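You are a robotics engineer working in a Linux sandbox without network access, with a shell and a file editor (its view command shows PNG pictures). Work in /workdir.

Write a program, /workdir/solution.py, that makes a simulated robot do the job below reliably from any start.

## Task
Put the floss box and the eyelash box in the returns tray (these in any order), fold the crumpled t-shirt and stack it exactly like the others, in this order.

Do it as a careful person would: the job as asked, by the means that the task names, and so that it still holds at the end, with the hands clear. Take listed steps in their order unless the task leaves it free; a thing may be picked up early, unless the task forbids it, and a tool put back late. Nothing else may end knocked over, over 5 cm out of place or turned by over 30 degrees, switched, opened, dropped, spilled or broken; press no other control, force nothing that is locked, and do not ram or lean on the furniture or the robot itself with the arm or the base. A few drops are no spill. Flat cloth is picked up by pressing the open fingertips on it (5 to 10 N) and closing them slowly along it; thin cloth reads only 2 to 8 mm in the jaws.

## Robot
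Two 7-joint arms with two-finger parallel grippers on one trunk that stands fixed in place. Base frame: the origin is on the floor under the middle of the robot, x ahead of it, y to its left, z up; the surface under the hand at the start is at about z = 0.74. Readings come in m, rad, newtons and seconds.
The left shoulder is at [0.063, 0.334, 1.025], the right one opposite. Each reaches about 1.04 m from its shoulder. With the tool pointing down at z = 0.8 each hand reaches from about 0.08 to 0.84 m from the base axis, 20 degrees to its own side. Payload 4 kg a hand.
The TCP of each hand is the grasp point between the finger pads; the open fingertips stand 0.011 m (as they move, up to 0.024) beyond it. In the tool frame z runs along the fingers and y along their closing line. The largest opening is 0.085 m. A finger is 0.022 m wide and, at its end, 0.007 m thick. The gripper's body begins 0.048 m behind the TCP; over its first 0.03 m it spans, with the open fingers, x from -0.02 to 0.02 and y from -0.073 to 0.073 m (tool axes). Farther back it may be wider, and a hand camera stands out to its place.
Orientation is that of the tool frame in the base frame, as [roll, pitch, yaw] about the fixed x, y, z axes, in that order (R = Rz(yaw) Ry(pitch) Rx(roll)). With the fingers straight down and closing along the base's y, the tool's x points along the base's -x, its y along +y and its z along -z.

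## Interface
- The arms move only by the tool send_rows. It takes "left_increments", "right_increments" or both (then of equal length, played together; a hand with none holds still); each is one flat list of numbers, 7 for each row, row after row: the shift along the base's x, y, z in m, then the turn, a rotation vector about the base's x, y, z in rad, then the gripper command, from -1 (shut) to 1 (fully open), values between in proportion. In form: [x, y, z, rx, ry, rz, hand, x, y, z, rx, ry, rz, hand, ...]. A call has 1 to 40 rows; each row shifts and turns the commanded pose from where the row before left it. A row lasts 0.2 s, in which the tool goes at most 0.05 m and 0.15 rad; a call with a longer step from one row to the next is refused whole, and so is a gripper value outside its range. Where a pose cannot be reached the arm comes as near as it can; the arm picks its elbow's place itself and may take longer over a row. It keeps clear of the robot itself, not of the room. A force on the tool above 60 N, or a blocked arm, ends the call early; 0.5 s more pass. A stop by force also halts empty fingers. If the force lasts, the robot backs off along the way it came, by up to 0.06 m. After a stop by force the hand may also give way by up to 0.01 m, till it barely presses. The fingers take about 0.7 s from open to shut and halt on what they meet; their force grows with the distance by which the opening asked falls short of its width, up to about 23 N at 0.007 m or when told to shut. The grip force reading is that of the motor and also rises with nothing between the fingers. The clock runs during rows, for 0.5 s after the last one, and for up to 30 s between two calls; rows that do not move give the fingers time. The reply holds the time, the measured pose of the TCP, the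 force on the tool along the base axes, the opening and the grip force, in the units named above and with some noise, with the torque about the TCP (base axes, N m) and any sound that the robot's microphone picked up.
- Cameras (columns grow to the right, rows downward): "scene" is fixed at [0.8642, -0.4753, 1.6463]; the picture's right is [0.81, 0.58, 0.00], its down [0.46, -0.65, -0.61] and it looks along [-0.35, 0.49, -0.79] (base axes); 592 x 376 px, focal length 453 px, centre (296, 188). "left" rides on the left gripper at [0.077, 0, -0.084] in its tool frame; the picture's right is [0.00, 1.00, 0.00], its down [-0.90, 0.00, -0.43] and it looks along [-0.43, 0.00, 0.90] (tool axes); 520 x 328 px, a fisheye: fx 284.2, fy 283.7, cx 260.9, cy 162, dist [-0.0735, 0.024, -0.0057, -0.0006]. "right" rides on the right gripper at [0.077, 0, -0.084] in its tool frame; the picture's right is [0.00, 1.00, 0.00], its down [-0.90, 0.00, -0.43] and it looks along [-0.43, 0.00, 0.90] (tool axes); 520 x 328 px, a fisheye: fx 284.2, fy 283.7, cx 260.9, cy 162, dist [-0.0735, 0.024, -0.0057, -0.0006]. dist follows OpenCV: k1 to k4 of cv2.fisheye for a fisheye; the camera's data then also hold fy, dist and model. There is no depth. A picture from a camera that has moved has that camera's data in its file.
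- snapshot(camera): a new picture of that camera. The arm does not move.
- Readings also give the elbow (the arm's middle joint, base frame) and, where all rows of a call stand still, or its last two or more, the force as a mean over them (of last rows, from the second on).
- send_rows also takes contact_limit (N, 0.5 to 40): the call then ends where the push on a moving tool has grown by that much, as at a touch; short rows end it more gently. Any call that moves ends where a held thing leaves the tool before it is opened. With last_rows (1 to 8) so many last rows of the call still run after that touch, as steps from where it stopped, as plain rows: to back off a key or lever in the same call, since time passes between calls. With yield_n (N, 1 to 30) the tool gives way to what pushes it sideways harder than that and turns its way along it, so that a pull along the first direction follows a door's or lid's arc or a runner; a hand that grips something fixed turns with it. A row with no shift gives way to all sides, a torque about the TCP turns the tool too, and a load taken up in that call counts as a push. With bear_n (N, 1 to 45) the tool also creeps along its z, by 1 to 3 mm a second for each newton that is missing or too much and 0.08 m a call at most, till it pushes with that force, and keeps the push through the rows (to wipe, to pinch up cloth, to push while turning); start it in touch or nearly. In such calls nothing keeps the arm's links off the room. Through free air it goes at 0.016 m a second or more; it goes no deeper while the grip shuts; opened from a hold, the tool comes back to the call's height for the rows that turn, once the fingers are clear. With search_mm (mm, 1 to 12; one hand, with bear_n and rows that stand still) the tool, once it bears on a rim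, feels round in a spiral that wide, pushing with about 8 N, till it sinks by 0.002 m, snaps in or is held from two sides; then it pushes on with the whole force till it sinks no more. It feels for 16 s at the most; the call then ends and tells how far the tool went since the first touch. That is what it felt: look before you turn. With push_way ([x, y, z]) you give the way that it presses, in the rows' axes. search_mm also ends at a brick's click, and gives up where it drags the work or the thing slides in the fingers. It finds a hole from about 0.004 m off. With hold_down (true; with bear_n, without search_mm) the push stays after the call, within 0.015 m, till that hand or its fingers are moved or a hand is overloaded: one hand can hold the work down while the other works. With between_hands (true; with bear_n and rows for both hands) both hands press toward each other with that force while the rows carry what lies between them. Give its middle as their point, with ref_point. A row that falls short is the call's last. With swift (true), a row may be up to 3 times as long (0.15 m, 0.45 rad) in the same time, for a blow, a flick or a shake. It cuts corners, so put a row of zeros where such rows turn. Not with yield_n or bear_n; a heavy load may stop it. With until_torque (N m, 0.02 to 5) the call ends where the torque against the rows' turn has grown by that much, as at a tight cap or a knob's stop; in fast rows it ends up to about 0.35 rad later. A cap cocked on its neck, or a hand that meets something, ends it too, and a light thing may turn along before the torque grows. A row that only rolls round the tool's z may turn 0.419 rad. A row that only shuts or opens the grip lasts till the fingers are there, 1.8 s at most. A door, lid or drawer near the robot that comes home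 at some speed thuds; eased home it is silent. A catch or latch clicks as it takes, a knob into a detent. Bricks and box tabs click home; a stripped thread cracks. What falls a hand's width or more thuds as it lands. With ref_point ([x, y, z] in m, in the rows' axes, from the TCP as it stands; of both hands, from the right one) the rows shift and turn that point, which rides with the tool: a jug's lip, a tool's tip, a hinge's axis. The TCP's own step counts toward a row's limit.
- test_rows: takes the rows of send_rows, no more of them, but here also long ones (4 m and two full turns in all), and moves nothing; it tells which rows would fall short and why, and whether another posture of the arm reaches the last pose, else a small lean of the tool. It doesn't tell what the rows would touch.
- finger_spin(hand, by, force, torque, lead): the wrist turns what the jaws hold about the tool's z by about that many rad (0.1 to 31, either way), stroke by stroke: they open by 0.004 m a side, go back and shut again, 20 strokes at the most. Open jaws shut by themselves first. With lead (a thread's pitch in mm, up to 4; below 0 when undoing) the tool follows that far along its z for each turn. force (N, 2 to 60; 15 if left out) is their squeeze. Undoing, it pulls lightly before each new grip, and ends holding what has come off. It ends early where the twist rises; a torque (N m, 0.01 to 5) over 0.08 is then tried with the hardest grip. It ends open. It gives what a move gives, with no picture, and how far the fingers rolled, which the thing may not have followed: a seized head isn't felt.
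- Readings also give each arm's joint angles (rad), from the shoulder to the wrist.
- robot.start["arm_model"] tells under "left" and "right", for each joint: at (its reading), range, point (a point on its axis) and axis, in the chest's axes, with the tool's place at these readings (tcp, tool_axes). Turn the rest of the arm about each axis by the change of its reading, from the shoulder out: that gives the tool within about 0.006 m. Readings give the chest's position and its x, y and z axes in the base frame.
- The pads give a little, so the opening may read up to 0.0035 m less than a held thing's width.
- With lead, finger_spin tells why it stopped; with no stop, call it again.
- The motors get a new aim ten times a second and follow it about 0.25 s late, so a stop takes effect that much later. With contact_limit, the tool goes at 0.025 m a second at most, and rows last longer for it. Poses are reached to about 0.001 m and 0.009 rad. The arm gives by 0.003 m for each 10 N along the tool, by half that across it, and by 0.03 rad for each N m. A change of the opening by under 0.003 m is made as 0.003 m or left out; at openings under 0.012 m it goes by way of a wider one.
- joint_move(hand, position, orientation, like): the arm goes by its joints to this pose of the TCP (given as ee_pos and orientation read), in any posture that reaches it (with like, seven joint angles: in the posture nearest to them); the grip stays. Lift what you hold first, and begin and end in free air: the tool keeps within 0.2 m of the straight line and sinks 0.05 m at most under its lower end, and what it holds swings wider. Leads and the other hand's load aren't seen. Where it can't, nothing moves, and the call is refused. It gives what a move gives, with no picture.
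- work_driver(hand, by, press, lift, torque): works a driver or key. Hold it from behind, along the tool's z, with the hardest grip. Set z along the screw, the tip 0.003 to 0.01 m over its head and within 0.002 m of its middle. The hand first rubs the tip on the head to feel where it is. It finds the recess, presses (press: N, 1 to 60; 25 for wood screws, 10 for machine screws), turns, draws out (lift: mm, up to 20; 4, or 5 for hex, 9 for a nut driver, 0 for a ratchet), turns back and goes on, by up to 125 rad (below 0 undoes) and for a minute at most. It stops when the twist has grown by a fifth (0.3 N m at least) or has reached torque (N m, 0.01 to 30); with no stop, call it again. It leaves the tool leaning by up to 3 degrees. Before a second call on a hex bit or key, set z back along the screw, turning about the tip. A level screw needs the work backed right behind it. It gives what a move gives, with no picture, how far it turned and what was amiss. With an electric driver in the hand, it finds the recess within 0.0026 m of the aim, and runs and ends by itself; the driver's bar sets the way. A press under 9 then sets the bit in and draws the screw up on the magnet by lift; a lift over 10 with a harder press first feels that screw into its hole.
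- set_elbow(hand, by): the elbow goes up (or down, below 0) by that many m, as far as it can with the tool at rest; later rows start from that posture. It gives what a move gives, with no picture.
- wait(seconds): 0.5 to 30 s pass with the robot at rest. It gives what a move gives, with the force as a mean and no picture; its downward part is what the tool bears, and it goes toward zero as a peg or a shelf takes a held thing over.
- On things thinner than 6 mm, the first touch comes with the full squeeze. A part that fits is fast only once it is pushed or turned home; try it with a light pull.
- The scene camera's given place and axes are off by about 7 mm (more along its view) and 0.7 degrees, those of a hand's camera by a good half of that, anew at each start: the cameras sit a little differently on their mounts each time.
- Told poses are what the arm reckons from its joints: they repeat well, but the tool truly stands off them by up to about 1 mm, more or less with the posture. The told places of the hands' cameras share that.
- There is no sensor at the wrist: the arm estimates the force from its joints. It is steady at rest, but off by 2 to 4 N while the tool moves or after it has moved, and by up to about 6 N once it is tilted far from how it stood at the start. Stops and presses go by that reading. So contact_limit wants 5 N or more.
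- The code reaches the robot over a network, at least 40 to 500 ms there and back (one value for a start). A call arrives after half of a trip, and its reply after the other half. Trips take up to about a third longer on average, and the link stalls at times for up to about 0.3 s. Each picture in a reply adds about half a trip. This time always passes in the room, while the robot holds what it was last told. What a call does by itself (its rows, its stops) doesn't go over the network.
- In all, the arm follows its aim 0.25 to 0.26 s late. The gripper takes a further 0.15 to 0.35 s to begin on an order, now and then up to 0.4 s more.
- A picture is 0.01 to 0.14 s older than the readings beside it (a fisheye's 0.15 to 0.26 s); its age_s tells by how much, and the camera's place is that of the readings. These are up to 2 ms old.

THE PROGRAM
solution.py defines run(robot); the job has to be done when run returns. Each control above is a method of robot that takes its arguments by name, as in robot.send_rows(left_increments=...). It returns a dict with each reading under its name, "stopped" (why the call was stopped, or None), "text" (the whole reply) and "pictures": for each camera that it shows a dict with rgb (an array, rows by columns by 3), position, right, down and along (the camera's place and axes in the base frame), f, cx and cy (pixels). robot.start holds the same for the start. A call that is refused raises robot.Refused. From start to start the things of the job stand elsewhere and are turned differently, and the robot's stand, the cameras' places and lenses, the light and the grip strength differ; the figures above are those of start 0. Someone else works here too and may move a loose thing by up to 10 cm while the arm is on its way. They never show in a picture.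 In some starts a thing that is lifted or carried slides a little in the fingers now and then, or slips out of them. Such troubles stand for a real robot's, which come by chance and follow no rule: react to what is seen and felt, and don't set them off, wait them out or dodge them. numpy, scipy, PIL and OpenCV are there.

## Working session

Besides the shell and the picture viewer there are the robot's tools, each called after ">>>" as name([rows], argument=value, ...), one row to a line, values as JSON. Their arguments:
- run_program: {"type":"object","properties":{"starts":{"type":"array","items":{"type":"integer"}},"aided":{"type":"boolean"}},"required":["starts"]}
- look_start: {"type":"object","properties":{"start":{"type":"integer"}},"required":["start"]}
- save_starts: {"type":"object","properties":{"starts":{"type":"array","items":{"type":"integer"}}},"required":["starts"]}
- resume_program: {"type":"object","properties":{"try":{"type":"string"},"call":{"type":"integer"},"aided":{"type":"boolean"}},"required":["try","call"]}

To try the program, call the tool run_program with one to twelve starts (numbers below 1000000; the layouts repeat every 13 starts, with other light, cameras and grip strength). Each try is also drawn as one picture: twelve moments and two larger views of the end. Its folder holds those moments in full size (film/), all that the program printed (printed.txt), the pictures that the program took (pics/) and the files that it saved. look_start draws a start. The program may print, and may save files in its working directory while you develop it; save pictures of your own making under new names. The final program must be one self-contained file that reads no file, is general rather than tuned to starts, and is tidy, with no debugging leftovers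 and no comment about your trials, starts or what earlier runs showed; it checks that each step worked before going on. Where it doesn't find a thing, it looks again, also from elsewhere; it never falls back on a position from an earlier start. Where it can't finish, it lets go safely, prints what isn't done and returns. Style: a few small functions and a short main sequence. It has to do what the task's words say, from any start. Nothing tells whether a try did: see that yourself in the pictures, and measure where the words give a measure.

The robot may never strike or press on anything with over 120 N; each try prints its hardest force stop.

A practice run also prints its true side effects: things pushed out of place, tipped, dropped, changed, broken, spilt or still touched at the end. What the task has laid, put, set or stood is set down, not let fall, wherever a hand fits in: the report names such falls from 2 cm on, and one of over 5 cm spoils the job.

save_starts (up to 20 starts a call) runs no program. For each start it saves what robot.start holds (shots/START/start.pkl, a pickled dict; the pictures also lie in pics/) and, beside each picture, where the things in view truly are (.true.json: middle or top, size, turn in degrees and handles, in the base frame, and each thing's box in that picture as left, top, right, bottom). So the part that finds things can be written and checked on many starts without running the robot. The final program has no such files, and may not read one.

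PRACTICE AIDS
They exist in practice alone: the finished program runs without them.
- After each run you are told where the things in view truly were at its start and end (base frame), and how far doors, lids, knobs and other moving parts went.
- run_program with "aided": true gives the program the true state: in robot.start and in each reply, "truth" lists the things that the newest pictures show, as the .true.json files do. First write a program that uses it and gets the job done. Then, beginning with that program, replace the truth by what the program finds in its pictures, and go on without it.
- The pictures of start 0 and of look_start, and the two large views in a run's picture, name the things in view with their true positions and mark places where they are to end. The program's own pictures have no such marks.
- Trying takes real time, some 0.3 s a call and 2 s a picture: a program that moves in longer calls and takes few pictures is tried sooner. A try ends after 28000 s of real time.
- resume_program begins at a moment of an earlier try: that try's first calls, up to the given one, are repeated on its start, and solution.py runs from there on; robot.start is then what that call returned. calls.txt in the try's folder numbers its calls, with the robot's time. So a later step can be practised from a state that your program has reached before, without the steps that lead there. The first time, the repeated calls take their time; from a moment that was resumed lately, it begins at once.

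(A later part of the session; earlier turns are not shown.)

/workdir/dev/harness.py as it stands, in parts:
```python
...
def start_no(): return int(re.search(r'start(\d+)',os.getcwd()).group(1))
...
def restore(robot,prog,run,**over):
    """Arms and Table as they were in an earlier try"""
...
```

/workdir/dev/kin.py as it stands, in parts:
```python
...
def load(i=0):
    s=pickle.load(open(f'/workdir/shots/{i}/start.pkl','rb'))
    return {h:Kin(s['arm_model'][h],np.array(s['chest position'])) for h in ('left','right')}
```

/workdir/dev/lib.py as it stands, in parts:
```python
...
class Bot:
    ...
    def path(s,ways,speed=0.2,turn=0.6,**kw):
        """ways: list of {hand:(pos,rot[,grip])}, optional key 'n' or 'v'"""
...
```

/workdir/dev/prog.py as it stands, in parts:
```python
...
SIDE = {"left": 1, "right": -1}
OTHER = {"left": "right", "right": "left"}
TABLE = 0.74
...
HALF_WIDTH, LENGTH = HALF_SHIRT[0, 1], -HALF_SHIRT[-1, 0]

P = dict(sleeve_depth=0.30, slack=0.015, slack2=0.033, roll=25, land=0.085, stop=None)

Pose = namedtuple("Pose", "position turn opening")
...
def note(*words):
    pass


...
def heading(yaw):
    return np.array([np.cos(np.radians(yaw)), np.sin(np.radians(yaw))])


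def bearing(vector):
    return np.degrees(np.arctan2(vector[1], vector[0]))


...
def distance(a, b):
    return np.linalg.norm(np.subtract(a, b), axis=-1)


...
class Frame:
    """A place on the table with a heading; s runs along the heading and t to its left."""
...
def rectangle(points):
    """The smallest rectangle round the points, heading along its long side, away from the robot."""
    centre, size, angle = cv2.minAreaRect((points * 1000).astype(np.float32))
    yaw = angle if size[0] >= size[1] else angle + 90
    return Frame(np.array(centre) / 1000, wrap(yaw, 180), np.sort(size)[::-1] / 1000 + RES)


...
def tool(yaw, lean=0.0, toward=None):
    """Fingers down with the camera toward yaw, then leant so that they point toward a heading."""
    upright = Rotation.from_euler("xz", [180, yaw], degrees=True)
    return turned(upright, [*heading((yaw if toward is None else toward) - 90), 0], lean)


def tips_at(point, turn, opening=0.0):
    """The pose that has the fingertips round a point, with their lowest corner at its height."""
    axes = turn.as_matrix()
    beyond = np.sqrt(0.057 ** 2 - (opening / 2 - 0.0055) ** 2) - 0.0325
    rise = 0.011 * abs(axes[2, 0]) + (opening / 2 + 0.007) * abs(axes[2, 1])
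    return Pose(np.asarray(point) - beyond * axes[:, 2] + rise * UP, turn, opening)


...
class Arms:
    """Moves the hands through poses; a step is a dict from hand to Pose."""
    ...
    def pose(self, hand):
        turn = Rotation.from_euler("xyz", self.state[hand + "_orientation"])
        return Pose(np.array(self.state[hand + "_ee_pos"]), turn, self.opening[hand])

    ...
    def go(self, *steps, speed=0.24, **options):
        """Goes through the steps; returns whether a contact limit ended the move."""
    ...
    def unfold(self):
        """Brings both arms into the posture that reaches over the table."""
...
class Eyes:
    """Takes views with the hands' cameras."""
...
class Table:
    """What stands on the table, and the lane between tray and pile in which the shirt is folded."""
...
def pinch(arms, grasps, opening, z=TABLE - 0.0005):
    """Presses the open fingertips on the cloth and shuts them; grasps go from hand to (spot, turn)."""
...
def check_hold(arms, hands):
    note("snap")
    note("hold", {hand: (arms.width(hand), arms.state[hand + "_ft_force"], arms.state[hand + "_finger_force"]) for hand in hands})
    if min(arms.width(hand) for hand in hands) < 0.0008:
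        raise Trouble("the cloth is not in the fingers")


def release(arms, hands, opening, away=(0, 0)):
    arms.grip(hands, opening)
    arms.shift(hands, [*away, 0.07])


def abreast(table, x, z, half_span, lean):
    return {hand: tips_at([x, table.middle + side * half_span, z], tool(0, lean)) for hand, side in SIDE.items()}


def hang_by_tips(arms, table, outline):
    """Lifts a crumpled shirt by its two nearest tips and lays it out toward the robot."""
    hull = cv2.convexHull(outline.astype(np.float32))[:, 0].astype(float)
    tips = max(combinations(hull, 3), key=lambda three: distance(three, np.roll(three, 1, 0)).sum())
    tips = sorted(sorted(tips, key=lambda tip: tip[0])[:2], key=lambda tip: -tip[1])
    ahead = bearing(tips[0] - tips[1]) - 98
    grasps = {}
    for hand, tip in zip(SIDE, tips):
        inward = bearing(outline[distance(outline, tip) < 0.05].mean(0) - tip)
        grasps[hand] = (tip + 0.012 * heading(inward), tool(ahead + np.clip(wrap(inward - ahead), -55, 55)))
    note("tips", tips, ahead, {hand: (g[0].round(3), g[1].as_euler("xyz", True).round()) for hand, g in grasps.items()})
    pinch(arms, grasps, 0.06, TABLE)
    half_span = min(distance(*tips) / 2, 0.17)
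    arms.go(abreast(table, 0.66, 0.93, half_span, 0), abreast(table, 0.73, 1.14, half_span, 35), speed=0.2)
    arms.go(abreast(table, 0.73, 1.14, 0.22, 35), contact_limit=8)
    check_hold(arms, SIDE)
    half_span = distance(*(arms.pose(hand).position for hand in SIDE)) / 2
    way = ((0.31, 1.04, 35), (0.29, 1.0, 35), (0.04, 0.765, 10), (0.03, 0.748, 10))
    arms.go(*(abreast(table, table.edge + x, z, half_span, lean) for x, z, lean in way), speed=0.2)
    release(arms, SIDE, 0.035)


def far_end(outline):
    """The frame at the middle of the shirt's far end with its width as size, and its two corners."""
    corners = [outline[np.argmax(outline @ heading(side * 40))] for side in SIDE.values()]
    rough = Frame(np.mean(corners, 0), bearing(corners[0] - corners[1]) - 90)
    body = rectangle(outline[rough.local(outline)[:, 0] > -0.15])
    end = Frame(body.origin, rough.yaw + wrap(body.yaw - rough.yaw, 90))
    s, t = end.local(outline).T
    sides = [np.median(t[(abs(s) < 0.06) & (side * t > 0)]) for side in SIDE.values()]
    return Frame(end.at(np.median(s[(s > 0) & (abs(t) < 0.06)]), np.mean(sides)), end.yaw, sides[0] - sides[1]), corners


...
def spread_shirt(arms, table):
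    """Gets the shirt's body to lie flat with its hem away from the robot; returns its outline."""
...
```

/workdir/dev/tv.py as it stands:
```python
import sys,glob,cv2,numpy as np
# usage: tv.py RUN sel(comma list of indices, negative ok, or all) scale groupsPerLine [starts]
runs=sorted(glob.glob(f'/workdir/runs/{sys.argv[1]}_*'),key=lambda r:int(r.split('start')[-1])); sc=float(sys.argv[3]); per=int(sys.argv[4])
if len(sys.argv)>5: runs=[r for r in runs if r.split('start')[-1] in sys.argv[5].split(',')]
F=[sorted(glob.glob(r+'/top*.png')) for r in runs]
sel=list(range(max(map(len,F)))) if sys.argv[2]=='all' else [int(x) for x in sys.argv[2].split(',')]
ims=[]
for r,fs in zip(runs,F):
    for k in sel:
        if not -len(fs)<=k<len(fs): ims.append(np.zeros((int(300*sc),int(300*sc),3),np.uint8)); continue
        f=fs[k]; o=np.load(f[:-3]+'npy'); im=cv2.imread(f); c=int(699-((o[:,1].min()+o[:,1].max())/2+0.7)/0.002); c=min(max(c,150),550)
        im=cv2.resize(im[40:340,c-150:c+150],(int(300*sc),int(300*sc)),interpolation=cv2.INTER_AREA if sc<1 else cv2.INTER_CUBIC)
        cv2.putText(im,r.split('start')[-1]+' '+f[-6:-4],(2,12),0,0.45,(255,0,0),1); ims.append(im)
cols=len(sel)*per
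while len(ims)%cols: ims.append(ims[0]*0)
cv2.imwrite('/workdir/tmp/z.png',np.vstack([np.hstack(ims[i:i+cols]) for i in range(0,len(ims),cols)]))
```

View /workdir/tmp/z.png

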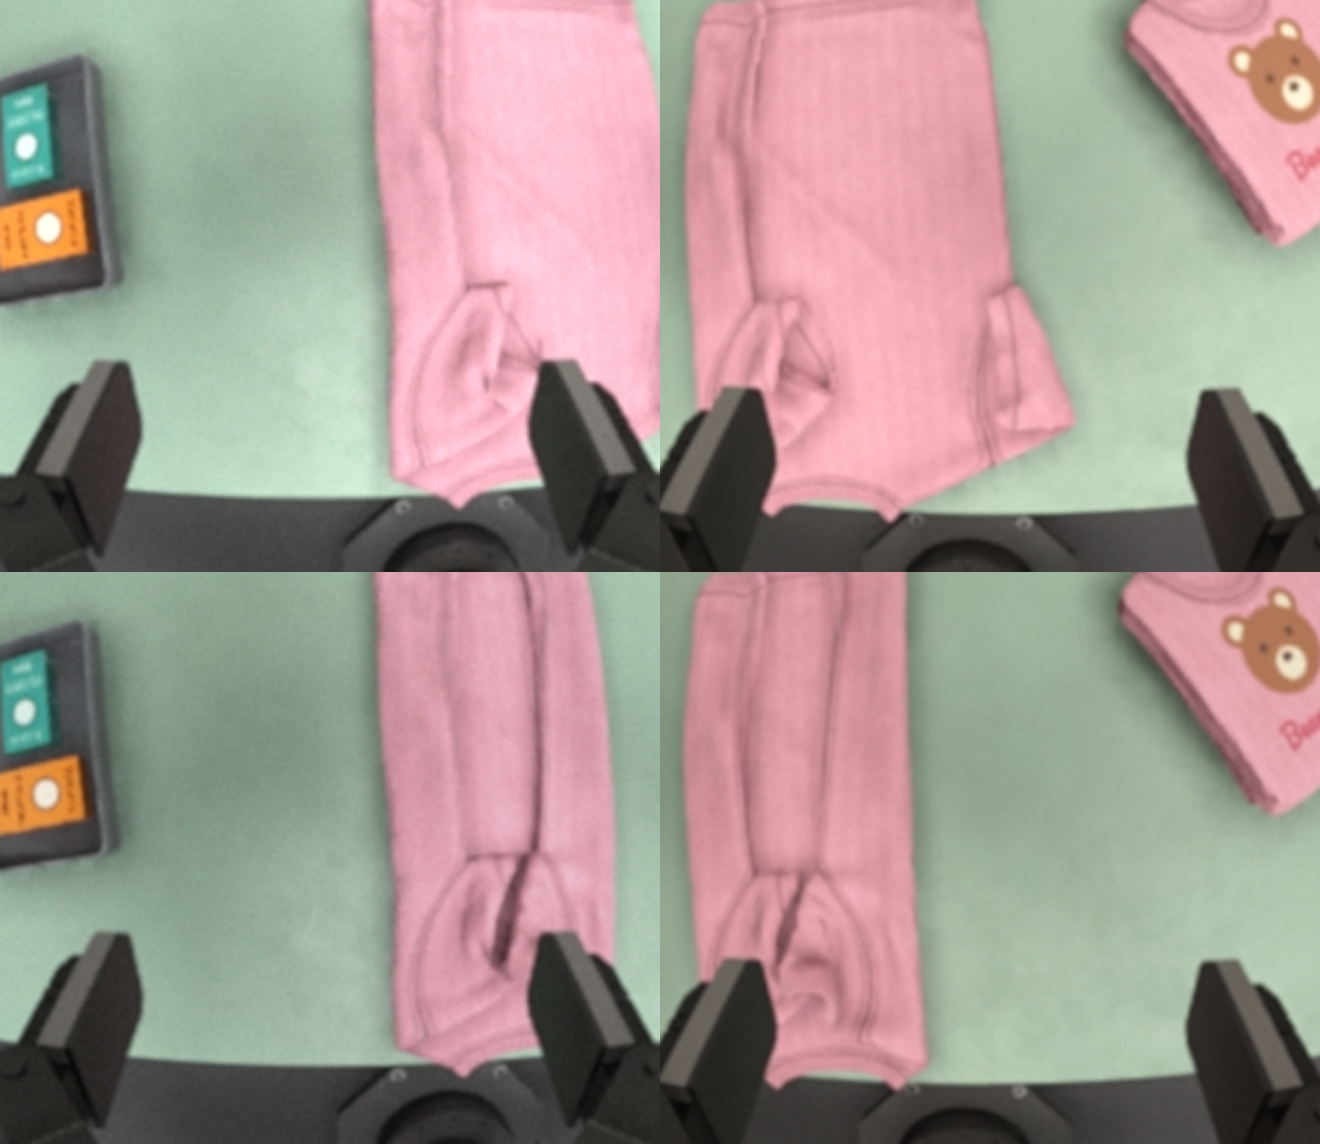

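```bash
cd /workdir; python3 - <<'E'
s=open('dev/prog.py').read()
s=s.replace('''def abreast(table, x, z, half_span, lean):
    return {hand: tips_at([x, table.middle + side * half_span, z], tool(0, lean)) for hand, side in SIDE.items()}''',
'''def abreast(table, x, z, half_span, lean, toe=(0, 0)):
    return {hand: tips_at([x, table.middle + side * half_span, z], tool(yaw, lean, 0)) for (hand, side), yaw in zip(SIDE.items(), toe)}''')
a=s.index('    grasps = {}\n    for hand, tip in zip(SIDE, tips):'); b=s.index('def far_end')
s=s[:a]+'''    grasps = {}
    for hand, tip, yaw in zip(SIDE, tips, P["g"]):
        inward = bearing(outline[distance(outline, tip) < 0.05].mean(0) - tip)
        grasps[hand] = (tip + 0.012 * heading(inward), tool(ahead + yaw))
    note("tips", tips, ahead, {hand: (g[0].round(3), g[1].as_euler("xyz", True).round()) for hand, g in grasps.items()})
    pinch(arms, grasps, P["o1"], TABLE)
    half_span, toe = min(distance(*tips) / 2, 0.17), P["h"]
    arms.go(abreast(table, 0.66, 0.93, half_span, 0, np.add(P["g"], toe) / 2), abreast(table, 0.73, 1.14, half_span, 35, toe), speed=0.2)
    arms.go(abreast(table, 0.73, 1.14, 0.22, 35, toe), contact_limit=8)
    check_hold(arms, SIDE)
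    half_span = distance(*(arms.pose(hand).position for hand in SIDE)) / 2
    way = ((0.31, 1.04, 35), (0.29, 1.0, 35), (0.04, 0.765, P["l1"]), (0.03, 0.748, P["l1"]))
    arms.go(*(abreast(table, table.edge + x, z, half_span, lean, toe) for x, z, lean in way), speed=0.2)
    release(arms, SIDE, 0.035)


'''+s[b:]
s=s.replace("P = dict(","P = dict(g=(-16, 55), h=(0, 0), o1=0.06, l1=10, ")
open('dev/prog.py','w').write(s)
E
cat > solution.py <<'E'
import sys; sys.path.insert(0,'/workdir/dev')
import prog, harness
from prog import *
V=[dict(g=(-16,-125)),dict(g=(-16,-35)),dict(g=(15,-35),h=(-60,60)),dict(g=(60,-75)),dict(g=(60,-75),h=(-60,60)),dict(g=(-16,-125),h=(0,60)),
   dict(g=(-16,-35),l1=45),dict(g=(100,-125),l1=45),dict(g=(-16,55),h=(-60,90)),dict(g=(-16,-35),o1=0.035),dict(g=(-60,55),h=(60,-60)),dict(g=(15,0),h=(-90,90),l1=45)]
prog.P.update(V[(harness.start_no()-22)//13%12])
def entry(robot):
    arms=Arms(robot); arms.unfold(); table=Table(Eyes(arms))
    spread_shirt(arms,table)
def run(robot):
    harness.go(robot,prog,entry)
E
```

```text
(no output)
```

>>> run_program(starts=[22,35,48,61,74,87,100,113,126,139,152,165], aided=true)

```text
start 22: the program ran to its end; ended at 90 s after 41 calls; force stops 0; side effects: none; picture: runs/020_start22/film.png
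truly, at the start (base frame, m): floss box middle [0.563, 0.392, 0.752], turned 8.0 degrees; returns top [0.753, 0.48, 0.744], turned -81.0 degrees; eyelash box middle [0.567, -0.233, 0.75], turned 164.0 degrees; pink t-shirt middle [0.652, 0.161, 0.752], its own corners (two of the hem, then the upper outer ends) [[0.773, 0.264, 0.763], [0.6, 0.148, 0.771], [0.666, -0.083, 0.741], [0.511, 0.209, 0.753]], the middle of its top edge [0.708, 0.166, 0.742], 41% lying open; returns tray middle [0.753, 0.48, 0.76], turned -81.0 degrees
truly, at the end (base frame, m): floss box middle [0.563, 0.392, 0.752], turned 8.0 degrees; returns top [0.753, 0.48, 0.744], turned -81.0 degrees; eyelash box middle [0.567, -0.233, 0.75], turned 164.0 degrees; pink t-shirt middle [0.693, 0.081, 0.744], its own corners (two of the hem, then the upper outer ends) [[0.918, 0.247, 0.746], [0.913, -0.054, 0.742], [0.554, -0.098, 0.743], [0.558, 0.277, 0.745]], the middle of its top edge [0.501, 0.076, 0.742], 92% lying open; folded pink t-shirt middle [0.845, -0.267, 0.792], turned -56.0 degrees; folded pink t-shirt middle [0.843, -0.272, 0.771], turned -55.0 degrees; returns tray middle [0.753, 0.48, 0.76], turned -81.0 degrees

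start 35: the program ran to its end; ended at 81 s after 41 calls; force stops 0; side effects: none; picture: runs/020_start35/film.png
truly, at the start (base frame, m): floss box middle [0.563, 0.392, 0.752], turned 8.0 degrees; returns top [0.753, 0.48, 0.744], turned -81.0 degrees; eyelash box middle [0.567, -0.233, 0.75], turned 164.0 degrees; pink t-shirt middle [0.652, 0.161, 0.752], its own corners (two of the hem, then the upper outer ends) [[0.773, 0.264, 0.763], [0.6, 0.148, 0.771], [0.666, -0.083, 0.741], [0.511, 0.209, 0.753]], the middle of its top edge [0.708, 0.166, 0.742], 41% lying open; folded pink t-shirt middle [0.845, -0.267, 0.792], turned -56.0 degrees; folded pink t-shirt middle [0.843, -0.272, 0.771], turned -55.0 degrees; folded pink t-shirt middle [0.852, -0.274, 0.75], turned -57.0 degrees
truly, at the end (base frame, m): floss box middle [0.563, 0.392, 0.752], turned 8.0 degrees; returns top [0.753, 0.48, 0.744], turned -81.0 degrees; eyelash box middle [0.567, -0.233, 0.75], turned 164.0 degrees; pink t-shirt middle [0.687, 0.082, 0.743], its own corners (two of the hem, then the upper outer ends) [[0.912, 0.245, 0.742], [0.915, -0.07, 0.742], [0.579, -0.159, 0.744], [0.552, 0.258, 0.764]], the middle of its top edge [0.492, 0.08, 0.741], 96% lying open; folded pink t-shirt middle [0.845, -0.267, 0.792], turned -56.0 degrees; returns tray middle [0.753, 0.48, 0.76], turned -81.0 degrees; folded pink t-shirt middle [0.843, -0.272, 0.771], turned -55.0 degrees

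start 48: the program ran to its end; ended at 82 s after 41 calls; force stops 0; side effects: none; picture: runs/020_start48/film.png
truly, at the start (base frame, m): floss box middle [0.563, 0.392, 0.752], turned 8.0 degrees; returns top [0.753, 0.48, 0.744], turned -81.0 degrees; eyelash box middle [0.567, -0.233, 0.75], turned 164.0 degrees; pink t-shirt middle [0.652, 0.161, 0.752], its own corners (two of the hem, then the upper outer ends) [[0.773, 0.264, 0.763], [0.6, 0.148, 0.771], [0.666, -0.083, 0.741], [0.511, 0.209, 0.753]], the middle of its top edge [0.708, 0.166, 0.742], 41% lying open; returns tray middle [0.753, 0.48, 0.76], turned -81.0 degrees
truly, at the end (base frame, m): floss box middle [0.563, 0.392, 0.752], turned 8.0 degrees; returns top [0.753, 0.48, 0.744], turned -81.0 degrees; eyelash box middle [0.567, -0.233, 0.75], turned 164.0 degrees; pink t-shirt middle [0.707, 0.073, 0.744], its own corners (two of the hem, then the upper outer ends) [[0.913, 0.251, 0.742], [0.919, -0.032, 0.741], [0.586, -0.104, 0.745], [0.575, 0.265, 0.764]], the middle of its top edge [0.513, 0.047, 0.742], 92% lying open; folded pink t-shirt middle [0.845, -0.267, 0.792], turned -56.0 degrees; returns tray middle [0.753, 0.48, 0.76], turned -81.0 degrees; folded pink t-shirt middle [0.843, -0.272, 0.771], turned -55.0 degrees

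start 61: the program ran to its end; ended at 94 s after 41 calls; force stops 0; side effects: none; picture: runs/020_start61/film.png
truly, at the start (base frame, m): floss box middle [0.563, 0.392, 0.752], turned 8.0 degrees; returns top [0.753, 0.48, 0.744], turned -81.0 degrees; eyelash box middle [0.567, -0.233, 0.75], turned 164.0 degrees; pink t-shirt middle [0.652, 0.161, 0.752], its own corners (two of the hem, then the upper outer ends) [[0.773, 0.264, 0.763], [0.6, 0.148, 0.771], [0.666, -0.083, 0.741], [0.511, 0.209, 0.753]], the middle of its top edge [0.708, 0.166, 0.742], 41% lying open; returns tray middle [0.753, 0.48, 0.76], turned -81.0 degrees
truly, at the end (base frame, m): floss box middle [0.563, 0.392, 0.752], turned 8.0 degrees; returns top [0.753, 0.48, 0.744], turned -81.0 degrees; eyelash box middle [0.567, -0.233, 0.75], turned 164.0 degrees; pink t-shirt middle [0.694, 0.081, 0.744], its own corners (two of the hem, then the upper outer ends) [[0.917, 0.243, 0.75], [0.912, -0.062, 0.743], [0.574, -0.14, 0.753], [0.581, 0.244, 0.765]], the middle of its top edge [0.499, 0.081, 0.742], 94% lying open; folded pink t-shirt middle [0.845, -0.267, 0.792], turned -56.0 degrees; folded pink t-shirt middle [0.843, -0.272, 0.771], turned -55.0 degrees; returns tray middle [0.753, 0.48, 0.76], turned -81.0 degrees

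start 74: the program ran to its end; ended at 150 s after 63 calls; force stops 0; side effects: none; picture: runs/020_start74/film.png
truly, at the start (base frame, m): floss box middle [0.563, 0.392, 0.752], turned 8.0 degrees; returns top [0.753, 0.48, 0.744], turned -81.0 degrees; eyelash box middle [0.567, -0.233, 0.75], turned 164.0 degrees; pink t-shirt middle [0.652, 0.161, 0.752], its own corners (two of the hem, then the upper outer ends) [[0.773, 0.264, 0.763], [0.6, 0.148, 0.771], [0.666, -0.083, 0.741], [0.511, 0.209, 0.753]], the middle of its top edge [0.708, 0.166, 0.742], 41% lying open; returns tray middle [0.753, 0.48, 0.76], turned -81.0 degrees
truly, at the end (base frame, m): floss box middle [0.563, 0.392, 0.752], turned 8.0 degrees; returns top [0.753, 0.48, 0.744], turned -81.0 degrees; eyelash box middle [0.567, -0.233, 0.75], turned 164.0 degrees; pink t-shirt middle [0.749, 0.078, 0.745], its own corners (two of the hem, then the upper outer ends) [[0.875, 0.26, 0.742], [0.871, -0.029, 0.742], [0.644, -0.096, 0.741], [0.607, 0.24, 0.76]], the middle of its top edge [0.568, 0.047, 0.742], 78% lying open; folded pink t-shirt middle [0.845, -0.267, 0.792], turned -56.0 degrees; folded pink t-shirt middle [0.843, -0.272, 0.771], turned -55.0 degrees; folded pink t-shirt middle [0.852, -0.274, 0.75], turned -57.0 degrees; returns tray middle [0.753, 0.48, 0.76], turned -81.0 degrees
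CRASH h
    arms.go({hand: shifted(pose, 0.06 * UP) for hand, pose in down.items()})
    ~~~~~~~^^^^^^^^^^^^^^^^^^^^^^^^^^^^^^^^^^^^^^^^^^^^^^^^^^^^^^^^^^^^^^^^^
  File "/workdir/dev/prog.py", line 170, in go
    raise Trouble("a hand did not reach its place")
prog.Trouble: a hand did not reach its place

start 87: the program ran to its end; ended at 86 s after 41 calls; force stops 0; side effects: none; picture: runs/020_start87/film.png
truly, at the start (base frame, m): floss box middle [0.563, 0.392, 0.752], turned 8.0 degrees; returns top [0.753, 0.48, 0.744], turned -81.0 degrees; eyelash box middle [0.567, -0.233, 0.75], turned 164.0 degrees; pink t-shirt middle [0.652, 0.161, 0.752], its own corners (two of the hem, then the upper outer ends) [[0.773, 0.264, 0.763], [0.6, 0.148, 0.771], [0.666, -0.083, 0.741], [0.511, 0.209, 0.753]], the middle of its top edge [0.708, 0.166, 0.742], 41% lying open; returns tray middle [0.753, 0.48, 0.76], turned -81.0 degrees
truly, at the end (base frame, m): floss box middle [0.563, 0.392, 0.752], turned 8.0 degrees; returns top [0.753, 0.48, 0.744], turned -81.0 degrees; eyelash box middle [0.567, -0.233, 0.75], turned 164.0 degrees; pink t-shirt middle [0.692, 0.087, 0.744], its own corners (two of the hem, then the upper outer ends) [[0.913, 0.244, 0.749], [0.916, -0.063, 0.742], [0.596, -0.144, 0.752], [0.566, 0.235, 0.762]], the middle of its top edge [0.498, 0.084, 0.742], 93% lying open; folded pink t-shirt middle [0.845, -0.267, 0.792], turned -56.0 degrees; folded pink t-shirt middle [0.843, -0.272, 0.771], turned -55.0 degrees; returns tray middle [0.753, 0.48, 0.76], turned -81.0 degrees

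start 100: the program ran to its end; ended at 100 s after 41 calls; force stops 0; side effects: none; picture: runs/020_start100/film.png
truly, at the start (base frame, m): floss box middle [0.563, 0.392, 0.752], turned 8.0 degrees; returns top [0.753, 0.48, 0.744], turned -81.0 degrees; eyelash box middle [0.567, -0.233, 0.75], turned 164.0 degrees; pink t-shirt middle [0.652, 0.161, 0.752], its own corners (two of the hem, then the upper outer ends) [[0.773, 0.264, 0.763], [0.6, 0.148, 0.771], [0.666, -0.083, 0.741], [0.511, 0.209, 0.753]], the middle of its top edge [0.708, 0.166, 0.742], 41% lying open; returns tray middle [0.753, 0.48, 0.76], turned -81.0 degrees
truly, at the end (base frame, m): floss box middle [0.563, 0.392, 0.752], turned 8.0 degrees; returns top [0.753, 0.48, 0.744], turned -81.0 degrees; eyelash box middle [0.567, -0.233, 0.75], turned 164.0 degrees; pink t-shirt middle [0.72, 0.066, 0.744], its own corners (two of the hem, then the upper outer ends) [[0.914, 0.251, 0.743], [0.911, -0.039, 0.741], [0.599, -0.083, 0.742], [0.578, 0.28, 0.754]], the middle of its top edge [0.528, 0.025, 0.742], 88% lying open; folded pink t-shirt middle [0.845, -0.267, 0.792], turned -56.0 degrees; folded pink t-shirt middle [0.843, -0.272, 0.771], turned -55.0 degrees; returns tray middle [0.753, 0.48, 0.76], turned -81.0 degrees

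start 113: the program ran to its end; ended at 64 s after 28 calls; force stops 0; side effects: bear tee is still touched; picture: runs/020_start113/film.png
truly, at the start (base frame, m): floss box middle [0.563, 0.392, 0.752], turned 8.0 degrees; returns top [0.753, 0.48, 0.744], turned -81.0 degrees; eyelash box middle [0.567, -0.233, 0.75], turned 164.0 degrees; pink t-shirt middle [0.652, 0.161, 0.752], its own corners (two of the hem, then the upper outer ends) [[0.773, 0.264, 0.763], [0.6, 0.148, 0.771], [0.666, -0.083, 0.741], [0.511, 0.209, 0.753]], the middle of its top edge [0.708, 0.166, 0.742], 41% lying open; returns tray middle [0.753, 0.48, 0.76], turned -81.0 degrees
truly, at the end (base frame, m): floss box middle [0.563, 0.392, 0.752], turned 8.0 degrees; returns top [0.753, 0.48, 0.744], turned -81.0 degrees; eyelash box middle [0.567, -0.233, 0.75], turned 164.0 degrees; pink t-shirt middle [0.605, 0.087, 0.746], its own corners (two of the hem, then the upper outer ends) [[0.817, 0.231, 0.744], [0.785, -0.082, 0.742], [0.528, -0.135, 0.745], [0.52, 0.326, 0.758]], the middle of its top edge [0.616, 0.092, 0.742], 71% lying open; returns tray middle [0.753, 0.48, 0.76], turned -81.0 degrees; folded pink t-shirt middle [0.843, -0.272, 0.771], turned -55.0 degrees; folded pink t-shirt middle [0.845, -0.267, 0.792], turned -56.0 degrees; folded pink t-shirt middle [0.852, -0.274, 0.75], turned -57.0 degrees
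CRASH go({hand: shifted(self.pose(hand), by) for hand in hands}, **options)
           ~~~~~~~^^^^^^^^^^^^^^^^^^^^^^^^^^^^^^^^^^^^^^^^^^^^^^^^^^^^^^^^^^^^^^^^^^^
  File "/workdir/dev/prog.py", line 170, in go
    raise Trouble("a hand did not reach its place")
prog.Trouble: a hand did not reach its place

start 126: the program ran to its end; ended at 87 s after 41 calls; force stops 0; side effects: none; picture: runs/020_start126/film.png
truly, at the start (base frame, m): floss box middle [0.563, 0.392, 0.752], turned 8.0 degrees; returns top [0.753, 0.48, 0.744], turned -81.0 degrees; eyelash box middle [0.567, -0.233, 0.75], turned 164.0 degrees; pink t-shirt middle [0.652, 0.161, 0.752], its own corners (two of the hem, then the upper outer ends) [[0.773, 0.264, 0.763], [0.6, 0.148, 0.771], [0.666, -0.083, 0.741], [0.511, 0.209, 0.753]], the middle of its top edge [0.708, 0.166, 0.742], 41% lying open; returns tray middle [0.753, 0.48, 0.76], turned -81.0 degrees
truly, at the end (base frame, m): floss box middle [0.563, 0.392, 0.752], turned 8.0 degrees; returns top [0.753, 0.48, 0.744], turned -81.0 degrees; eyelash box middle [0.567, -0.233, 0.75], turned 164.0 degrees; pink t-shirt middle [0.694, 0.093, 0.744], its own corners (two of the hem, then the upper outer ends) [[0.916, 0.248, 0.743], [0.915, -0.05, 0.742], [0.565, -0.06, 0.756], [0.579, 0.325, 0.749]], the middle of its top edge [0.498, 0.083, 0.742], 95% lying open; folded pink t-shirt middle [0.845, -0.267, 0.792], turned -56.0 degrees; folded pink t-shirt middle [0.843, -0.272, 0.771], turned -55.0 degrees; returns tray middle [0.753, 0.48, 0.76], turned -81.0 degrees

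start 139: the program ran to its end; ended at 85 s after 42 calls; force stops 0; side effects: none; picture: runs/020_start139/film.png
truly, at the start (base frame, m): floss box middle [0.563, 0.392, 0.752], turned 8.0 degrees; returns top [0.753, 0.48, 0.744], turned -81.0 degrees; eyelash box middle [0.567, -0.233, 0.75], turned 164.0 degrees; pink t-shirt middle [0.652, 0.161, 0.752], its own corners (two of the hem, then the upper outer ends) [[0.773, 0.264, 0.763], [0.6, 0.148, 0.771], [0.666, -0.083, 0.741], [0.511, 0.209, 0.753]], the middle of its top edge [0.708, 0.166, 0.742], 41% lying open; returns tray middle [0.753, 0.48, 0.76], turned -81.0 degrees
truly, at the end (base frame, m): floss box middle [0.563, 0.392, 0.752], turned 8.0 degrees; returns top [0.753, 0.48, 0.744], turned -81.0 degrees; eyelash box middle [0.567, -0.233, 0.75], turned 164.0 degrees; pink t-shirt middle [0.742, 0.084, 0.744], its own corners (two of the hem, then the upper outer ends) [[0.941, 0.23, 0.741], [0.895, -0.053, 0.747], [0.602, -0.086, 0.741], [0.63, 0.319, 0.749]], the middle of its top edge [0.546, 0.075, 0.742], 89% lying open; folded pink t-shirt middle [0.845, -0.267, 0.792], turned -56.0 degrees; folded pink t-shirt middle [0.843, -0.272, 0.771], turned -55.0 degrees; folded pink t-shirt middle [0.852, -0.274, 0.75], turned -57.0 degrees; returns tray middle [0.753, 0.48, 0.76], turned -81.0 degrees
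CRASH h
    arms.go({hand: shifted(pose, 0.06 * UP) for hand, pose in down.items()})
    ~~~~~~~^^^^^^^^^^^^^^^^^^^^^^^^^^^^^^^^^^^^^^^^^^^^^^^^^^^^^^^^^^^^^^^^^
  File "/workdir/dev/prog.py", line 170, in go
    raise Trouble("a hand did not reach its place")
prog.Trouble: a hand did not reach its place

start 152: the program ran to its end; ended at 83 s after 41 calls; force stops 0; side effects: none; picture: runs/020_start152/film.png
truly, at the start (base frame, m): floss box middle [0.563, 0.392, 0.752], turned 8.0 degrees; returns top [0.753, 0.48, 0.744], turned -81.0 degrees; eyelash box middle [0.567, -0.233, 0.75], turned 164.0 degrees; pink t-shirt middle [0.652, 0.161, 0.752], its own corners (two of the hem, then the upper outer ends) [[0.773, 0.264, 0.763], [0.6, 0.148, 0.771], [0.666, -0.083, 0.741], [0.511, 0.209, 0.753]], the middle of its top edge [0.708, 0.166, 0.742], 41% lying open; returns tray middle [0.753, 0.48, 0.76], turned -81.0 degrees
truly, at the end (base frame, m): floss box middle [0.563, 0.392, 0.752], turned 8.0 degrees; returns top [0.753, 0.48, 0.744], turned -81.0 degrees; eyelash box middle [0.567, -0.233, 0.75], turned 164.0 degrees; pink t-shirt middle [0.688, 0.084, 0.744], its own corners (two of the hem, then the upper outer ends) [[0.912, 0.238, 0.742], [0.917, -0.067, 0.744], [0.56, -0.068, 0.759], [0.549, 0.271, 0.747]], the middle of its top edge [0.495, 0.077, 0.742], 91% lying open; folded pink t-shirt middle [0.845, -0.267, 0.792], turned -56.0 degrees; returns tray middle [0.753, 0.48, 0.76], turned -81.0 degrees; folded pink t-shirt middle [0.843, -0.272, 0.771], turned -55.0 degrees

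start 165: the program ran to its end; ended at 89 s after 41 calls; force stops 0; side effects: none; picture: runs/020_start165/film.png
truly, at the start (base frame, m): floss box middle [0.563, 0.392, 0.752], turned 8.0 degrees; returns top [0.753, 0.48, 0.744], turned -81.0 degrees; eyelash box middle [0.567, -0.233, 0.75], turned 164.0 degrees; pink t-shirt middle [0.652, 0.161, 0.752], its own corners (two of the hem, then the upper outer ends) [[0.773, 0.264, 0.763], [0.6, 0.148, 0.771], [0.666, -0.083, 0.741], [0.511, 0.209, 0.753]], the middle of its top edge [0.708, 0.166, 0.742], 41% lying open; returns tray middle [0.753, 0.48, 0.76], turned -81.0 degrees
truly, at the end (base frame, m): floss box middle [0.563, 0.392, 0.752], turned 8.0 degrees; returns top [0.753, 0.48, 0.744], turned -81.0 degrees; eyelash box middle [0.567, -0.233, 0.75], turned 164.0 degrees; pink t-shirt middle [0.696, 0.093, 0.744], its own corners (two of the hem, then the upper outer ends) [[0.928, 0.244, 0.743], [0.918, -0.062, 0.742], [0.557, -0.094, 0.742], [0.571, 0.252, 0.756]], the middle of its top edge [0.502, 0.097, 0.742], 92% lying open; folded pink t-shirt middle [0.845, -0.267, 0.792], turned -56.0 degrees; returns tray middle [0.753, 0.48, 0.76], turned -81.0 degrees; folded pink t-shirt middle [0.843, -0.272, 0.771], turned -55.0 degrees
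```

```bash
cd /workdir; python3 dev/tv.py 020 1,2 0.9 3; grep -h "short\|out of reach" runs/020_*/log.txt | cut -c1-260
```

```text
[28 64s] ! send_rows None ['left hand out of reach, approached as far as the arm can: row 1 (row 1: joint 4 at its end (1 is at the shoulder); short by 0.024 m and 0.0 rad)']
[28 64s] short {'left': (array([0.511, 0.315, 0.844]), array([0.511, 0.315, 0.785]), [-0.2, 1.7, 0.2], [-0.733, 1.691, -1.497, 2.532, 2.477, 1.778, -1.688]), 'right': (array([ 0.509, -0.126,  0.844]), array([ 0.509, -0.126,  0.808]), [0.2, 1.4, 1.5], [1.393, 0
[42 85s] ! send_rows None ['right hand out of reach, approached as far as the arm can: row 7 (row 7: joint 4 at its end (1 is at the shoulder); short by 0.036 m and 0.0 rad)']
[42 85s] short {'left': (array([0.924, 0.222, 0.825]), array([0.891, 0.223, 0.86 ]), [-0.6, -1.6, -2.0], [0.093, 1.243, -0.332, 0.424, 0.426, 1.073, -0.258]), 'right': (array([ 0.912, -0.042,  0.825]), array([ 0.854, -0.043,  0.885]), [-2.6, 2.0, 0.6], [0.403,
[63 150s] ! send_rows None ['right hand out of reach, approached as far as the arm can: row 7 (row 7: joint 4 at its end (1 is at the shoulder); short by 0.024 m and 0.0 rad)']
[63 150s] short {'left': (array([0.896, 0.236, 0.825]), array([0.866, 0.237, 0.86 ]), [-1.5, 1.3, 1.1], [0.002, 1.154, -0.492, 0.675, 0.613, 0.974, -0.372]), 'right': (array([ 0.898, -0.034,  0.825]), array([ 0.852, -0.035,  0.876]), [1.5, 0.8, -0.6], [0.414, 
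```

View /workdir/tmp/z.png

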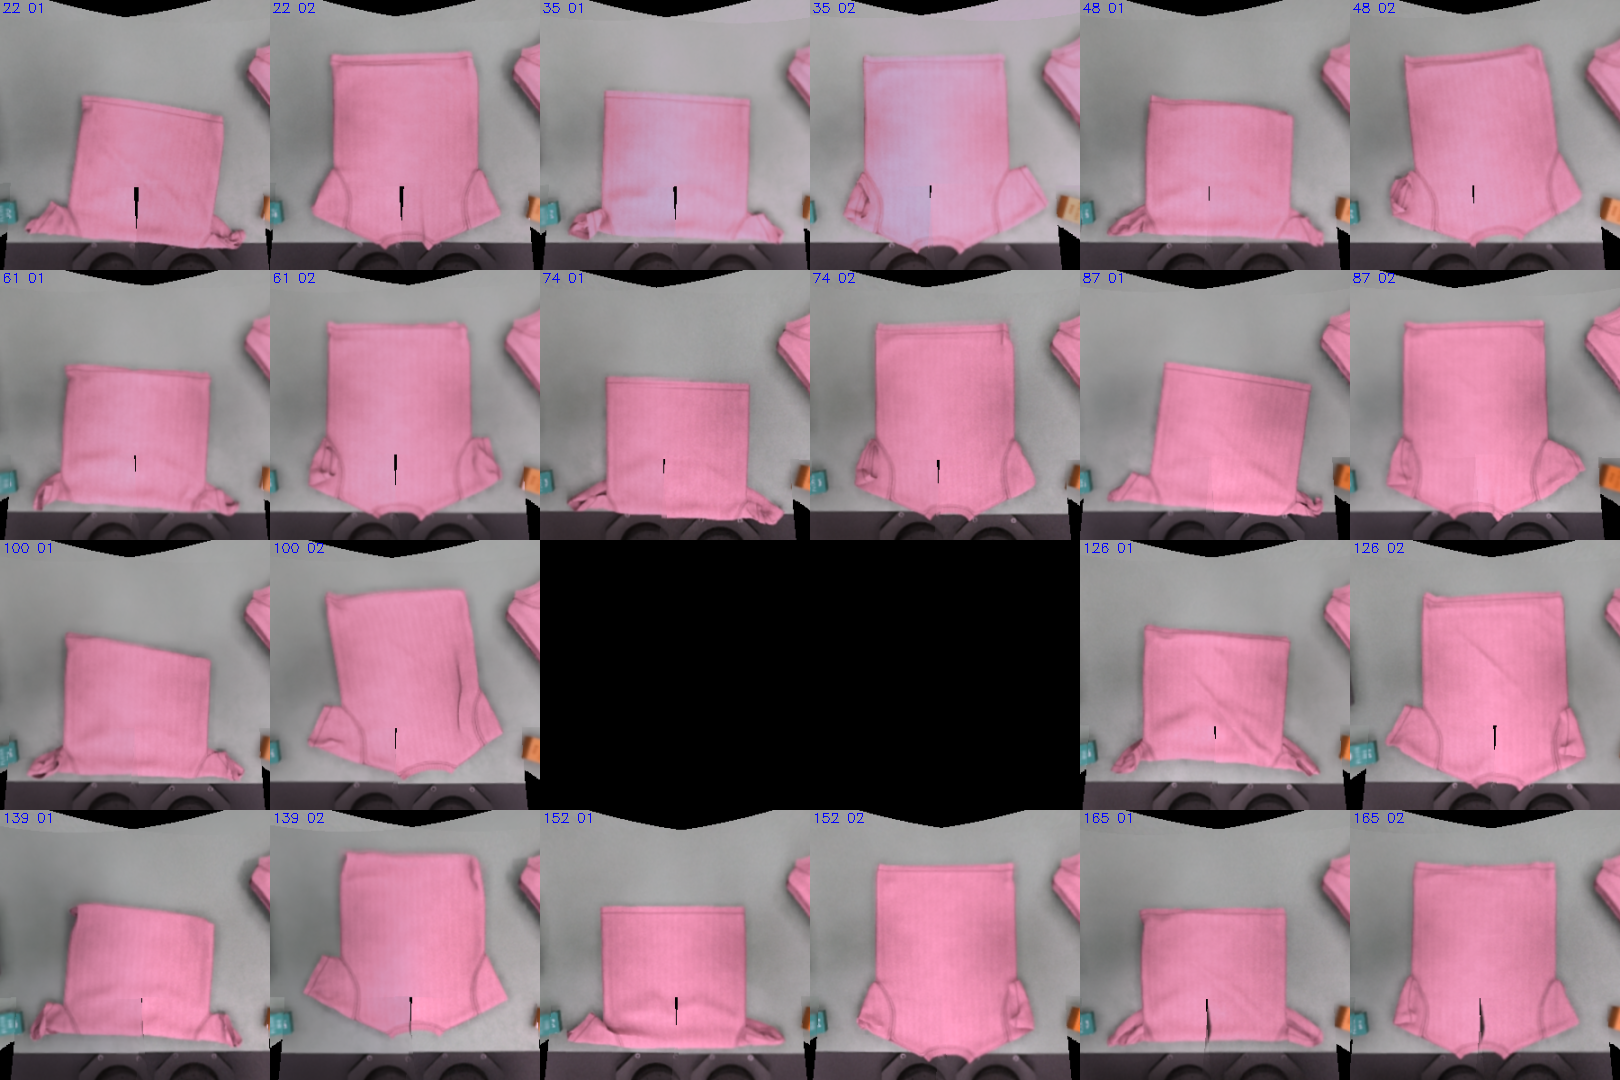

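```bash
cd /workdir; for r in runs/013_start* runs/015_start0 runs/015_start3; do echo -n "$r "; python3 - "$r" <<'E'
import sys,json,glob
n=sys.argv[1].split('start')[-1]
E
done >/dev/null; ls shots | head -30 | tr '\n' ' '; python3 - <<'E'
import json,glob
for n in range(13):
    fs=glob.glob(f'/workdir/shots/{n}/pics/*scene*.true.json')+glob.glob(f'/workdir/shots/{n}/*scene*.true.json')+glob.glob(f'/workdir/shots/start{n}/pics/*scene*.true.json')
    if not fs: print(n,'none'); continue
    T=json.load(open(fs[0])); T=T if isinstance(T,list) else T.get('things',T)
    print(n,[(t['name'][:6],t.get('centre'),t.get('yaw')) for t in T if t['name'] in('returns tray',)],[(t['centre'],t.get('yaw')) for t in T if 'folded' in t['name'] and t['centre'][2]>0.785],[ (t['own_corners'][2][:2],t['own_corners'][3][:2]) for t in T if t['name']=='pink t-shirt'])
E
cat > solution.py <<'E'
import sys; sys.path.insert(0,'/workdir/dev')
import prog, harness
from prog import *
prog.SNAPS=True
def fold_under(arms, shirt, hand, line, lift):
    side, yaw = SIDE[hand], shirt.yaw
    holds = {hand: (0.014, tool(yaw - side * 5, 38)), OTHER[hand]: (0.405, tool(yaw + side * 5, 35))}
    def at(t, z):
        return {h: tips_at(shirt.at(-d, side * t, TABLE + z), turn) for h, (d, turn) in holds.items()}
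    arms.go(at(line, 0.15))
    pinch(arms, {h: (shirt.at(-d, side * line), turn) for h, (d, turn) in holds.items()}, 0.035)
    arms.go(at(line - lift + 0.02, lift), speed=0.15); prog.note('snap')
    arms.go(at(line - 0.07, 0.07), speed=0.12); prog.note('snap')
    arms.go(at(line, 0.008), speed=0.12); prog.note('snap')
    release(arms, SIDE, 0.025)
    arms.go({hand: Pose(shirt.at(-0.17, side * 0.2, 0.95), arms.pose(hand).turn, 0.02)})
def entry(robot):
    arms,table=harness.restore(robot,prog,'015_start9')
    shirt=Frame((0.916,0.105),2.5)
    fold_under(arms,shirt,'right',0.09,0.185)
    o=table.shirt(); prog.note('snap')
    end=far_end(o)[0]; shirt=Frame(end.at(0,end.size/2-HALF_WIDTH),end.yaw); prog.note(shirt.origin,shirt.yaw,end.size)
    fold_under(arms,shirt,'left',0.09,0.175)
    o=table.shirt(); prog.note('snap'); r=rectangle(o); prog.note(r.origin,r.yaw,r.size)
def run(robot):
    harness.go(robot,prog,entry)
E
```

```text
0 1 10 11 12 13 14 15 16 17 18 19 2 3 300 301 302 303 304 305 306 307 308 309 310 311 312 313 314 315 0 [('return', [0.767, 0.358, 0.76], -89.0)] [([0.824, -0.273, 0.792], -111.0)] [([0.688, -0.119], [0.626, 0.206])]
1 [('return', [0.754, 0.329, 0.76], -75.0)] [] [([0.78, -0.206], [0.568, 0.048])]
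2 [('return', [0.758, 0.358, 0.76], -56.0)] [([0.849, -0.242, 0.792], -80.0)] [([0.637, -0.148], [0.544, 0.169])]
3 [('return', [0.746, 0.31, 0.76], -76.0)] [] [([0.603, -0.178], [0.597, 0.153])]
4 [('return', [0.753, 0.304, 0.76], -64.0)] [] [([0.666, -0.2], [0.63, 0.129])]
5 [('return', [0.747, 0.352, 0.76], -57.0)] [] [([0.708, -0.222], [0.533, 0.058])]
6 [('return', [0.742, 0.448, 0.76], -115.0)] [] [([0.628, -0.091], [0.595, 0.238])]
7 [('return', [0.726, 0.322, 0.76], -91.0)] [([0.821, -0.31, 0.792], -88.0)] [([0.652, -0.155], [0.574, 0.167])]
8 [('return', [0.719, 0.387, 0.76], -89.0)] [] [([0.677, -0.191], [0.664, 0.14])]
9 [('return', [0.753, 0.48, 0.76], -81.0)] [] [([0.666, -0.083], [0.511, 0.209])]
10 [('return', [0.739, 0.258, 0.76], -108.0)] [([0.76, -0.456, 0.792], -85.0)] [([0.726, -0.257], [0.61, 0.053])]
11 [('return', [0.745, 0.4, 0.76], -109.0)] [([0.807, -0.368, 0.792], -95.0)] [([0.68, -0.219], [0.568, 0.092])]
12 [('return', [0.728, 0.4, 0.76], -92.0)] [([0.829, -0.346, 0.792], -122.0)] [([0.617, -0.196], [0.532, 0.124])]
```

>>> resume_program(try="015_start9", call=74, aided=true)

```text
start 9: the program ran to its end; ended at 168 s after 7 calls; force stops 0; side effects: bear tee is still touched; picture: runs/021_start9/film.png
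truly, at the start (base frame, m): floss box middle [0.563, 0.392, 0.752], turned 8.0 degrees; returns top [0.753, 0.48, 0.744], turned -81.0 degrees; eyelash box middle [0.567, -0.233, 0.75], turned 164.0 degrees; pink t-shirt middle [0.652, 0.161, 0.752], its own corners (two of the hem, then the upper outer ends) [[0.773, 0.264, 0.763], [0.6, 0.148, 0.771], [0.666, -0.083, 0.741], [0.511, 0.209, 0.753]], the middle of its top edge [0.708, 0.166, 0.742], 41% lying open; returns tray middle [0.753, 0.48, 0.76], turned -81.0 degrees
truly, at the end (base frame, m): floss box middle [0.793, 0.487, 0.756], turned 99.0 degrees; returns top [0.753, 0.48, 0.744], turned -81.0 degrees; eyelash box middle [0.715, 0.474, 0.754], turned -171.0 degrees; pink t-shirt middle [0.691, 0.113, 0.751], its own corners (two of the hem, then the upper outer ends) [[0.913, 0.254, 0.742], [0.904, 0.055, 0.751], [0.559, 0.017, 0.766], [0.573, 0.321, 0.75]], the middle of its top edge [0.495, 0.073, 0.742], 73% lying open; folded pink t-shirt middle [0.845, -0.267, 0.792], turned -56.0 degrees; folded pink t-shirt middle [0.843, -0.272, 0.771], turned -55.0 degrees; folded pink t-shirt middle [0.852, -0.274, 0.75], turned -57.0 degrees; returns tray middle [0.753, 0.48, 0.76], turned -81.0 degrees
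CRASH .py", line 12, in fold_under
    arms.go(at(line - lift + 0.02, lift), speed=0.15); prog.note('snap')
    ~~~~~~~^^^^^^^^^^^^^^^^^^^^^^^^^^^^^^^^^^^^^^^^^^
  File "/workdir/dev/prog.py", line 170, in go
    raise Trouble("a hand did not reach its place")
prog.Trouble: a hand did not reach its place
```

```bash
cd /workdir; grep -v "^ \|mean force" runs/021_start9/log.txt | cut -c1-500; cat dev/kin.py; grep -h "\] pile" runs/013_*/log.txt runs/015_*/log.txt | head -30; ls runs/013_start1
```

```text
[0 0s] P {'g': (-16, 55), 'h': (0, 0), 'o1': 0.06, 'l1': 10, 'sleeve_depth': 0.3, 'slack': 0.015, 'slack2': 0.033, 'roll': 25, 'land': 0.085, 'stop': None}
[6 166s] snap
[6 166s] hold {'right': (0.0043, [-0.9, -1.3, 3.8], 2.8), 'left': (0.002, [1.5, 0.0, 4.6], 20.7)}
[7 168s] ! send_rows None ['right hand out of reach, approached as far as the arm can: row 3 (row 3: joint 4 at its end (1 is at the shoulder); short by 0.016 m and 0.0 rad)']
[7 168s] short {'right': (array([0.884, 0.177, 0.951]), array([0.888, 0.056, 0.813]), [-0.8, -0.8, 0.9], [0.511, 1.52, -0.138, 0.019, 0.414, 0.993, -0.463]), 'left': (array([0.494, 0.163, 0.951]), array([0.499, 0.053, 0.826]), [0.8, -0.9, -0.2], [0.929, 0.625, 0.187, 2.096, 1.672, 0.295, -2.368])}
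[7 168s] Traceback (most recent call last):
prog.Trouble: a hand did not reach its place

[7 168s] end real 100 {'name': 'pink t-shirt', 'centre': [0.691, 0.113, 0.751], 'corners': [[0.913, 0.254, 0.742], [0.573, 0.321, 0.75], [0.555, -0.028, 0.751], [0.914, 0.046, 0.758]], 'top_z': 0.813, 'own_corners': [[0.913, 0.254, 0.742], [0.904, 0.055, 0.751], [0.559, 0.017, 0.766], [0.573, 0.321, 0.75]], 'lies_open': 0.73, 'neck': [0.495, 0.073, 0.742]}
import numpy as np, pickle
from scipy.spatial.transform import Rotation as Rot
from scipy.optimize import least_squares
class Kin:
    def __init__(s, model, chest):
        s.at=np.array(model['at']); s.rng=np.array(model['range']); s.pt=np.array(model['point'])+chest
        s.ax=np.array(model['axis']); s.ax/=np.linalg.norm(s.ax,axis=1)[:,None]
        s.tcp=np.array(model['tcp'])+chest; s.R=np.array(model['tool_axes']).T
    def fk(s,q,full=False):
        R=np.eye(3); t=np.zeros(3); pts=[]; axs=[]
        for i in range(7):
            pts.append(R@s.pt[i]+t); axs.append(R@s.ax[i])
            k=s.ax[i]; a=q[i]-s.at[i]; K=np.array([[0,-k[2],k[1]],[k[2],0,-k[0]],[-k[1],k[0],0]])
            Ri=np.eye(3)+np.sin(a)*K+(1-np.cos(a))*K@K
            t=t+R@(s.pt[i]-Ri@s.pt[i]); R=R@Ri
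        if full: return R@s.tcp+t, R@s.R, np.array(pts), np.array(axs)
        return R@s.tcp+t, R@s.R
    def ik(s,p,R,q0,w=0.003):
        def f(q):
            a,B=s.fk(q)
            return np.r_[a-p,0.3*Rot.from_matrix(B@R.T).as_rotvec(),w*(q-q0)]
        r=least_squares(f,np.clip(q0,s.rng[:,0]+1e-3,s.rng[:,1]-1e-3),bounds=(s.rng[:,0],s.rng[:,1]))
        return r.x,np.linalg.norm(r.fun[:6])
def load(i=0):
    s=pickle.load(open(f'/workdir/shots/{i}/start.pkl','rb'))
    return {h:Kin(s['arm_model'][h],np.array(s['chest position'])) for h in ('left','right')}
[17 33s] pile [ 0.82  -0.272] -19.3 [0.227 0.186] 0.789 [0.102 0.109]
[17 35s] pile [ 0.869 -0.251] -16.9 [0.223 0.183] 0.801 [0.101 0.107]
[17 32s] pile [ 0.842 -0.266] 34.0 [0.224 0.184] 0.798 [0.101 0.107]
calls.txt
film
film.png
pics
printed.txt
read.json
solution.py
truth.jsongrep: runs/013_*/log.txt: No such file or directory
```

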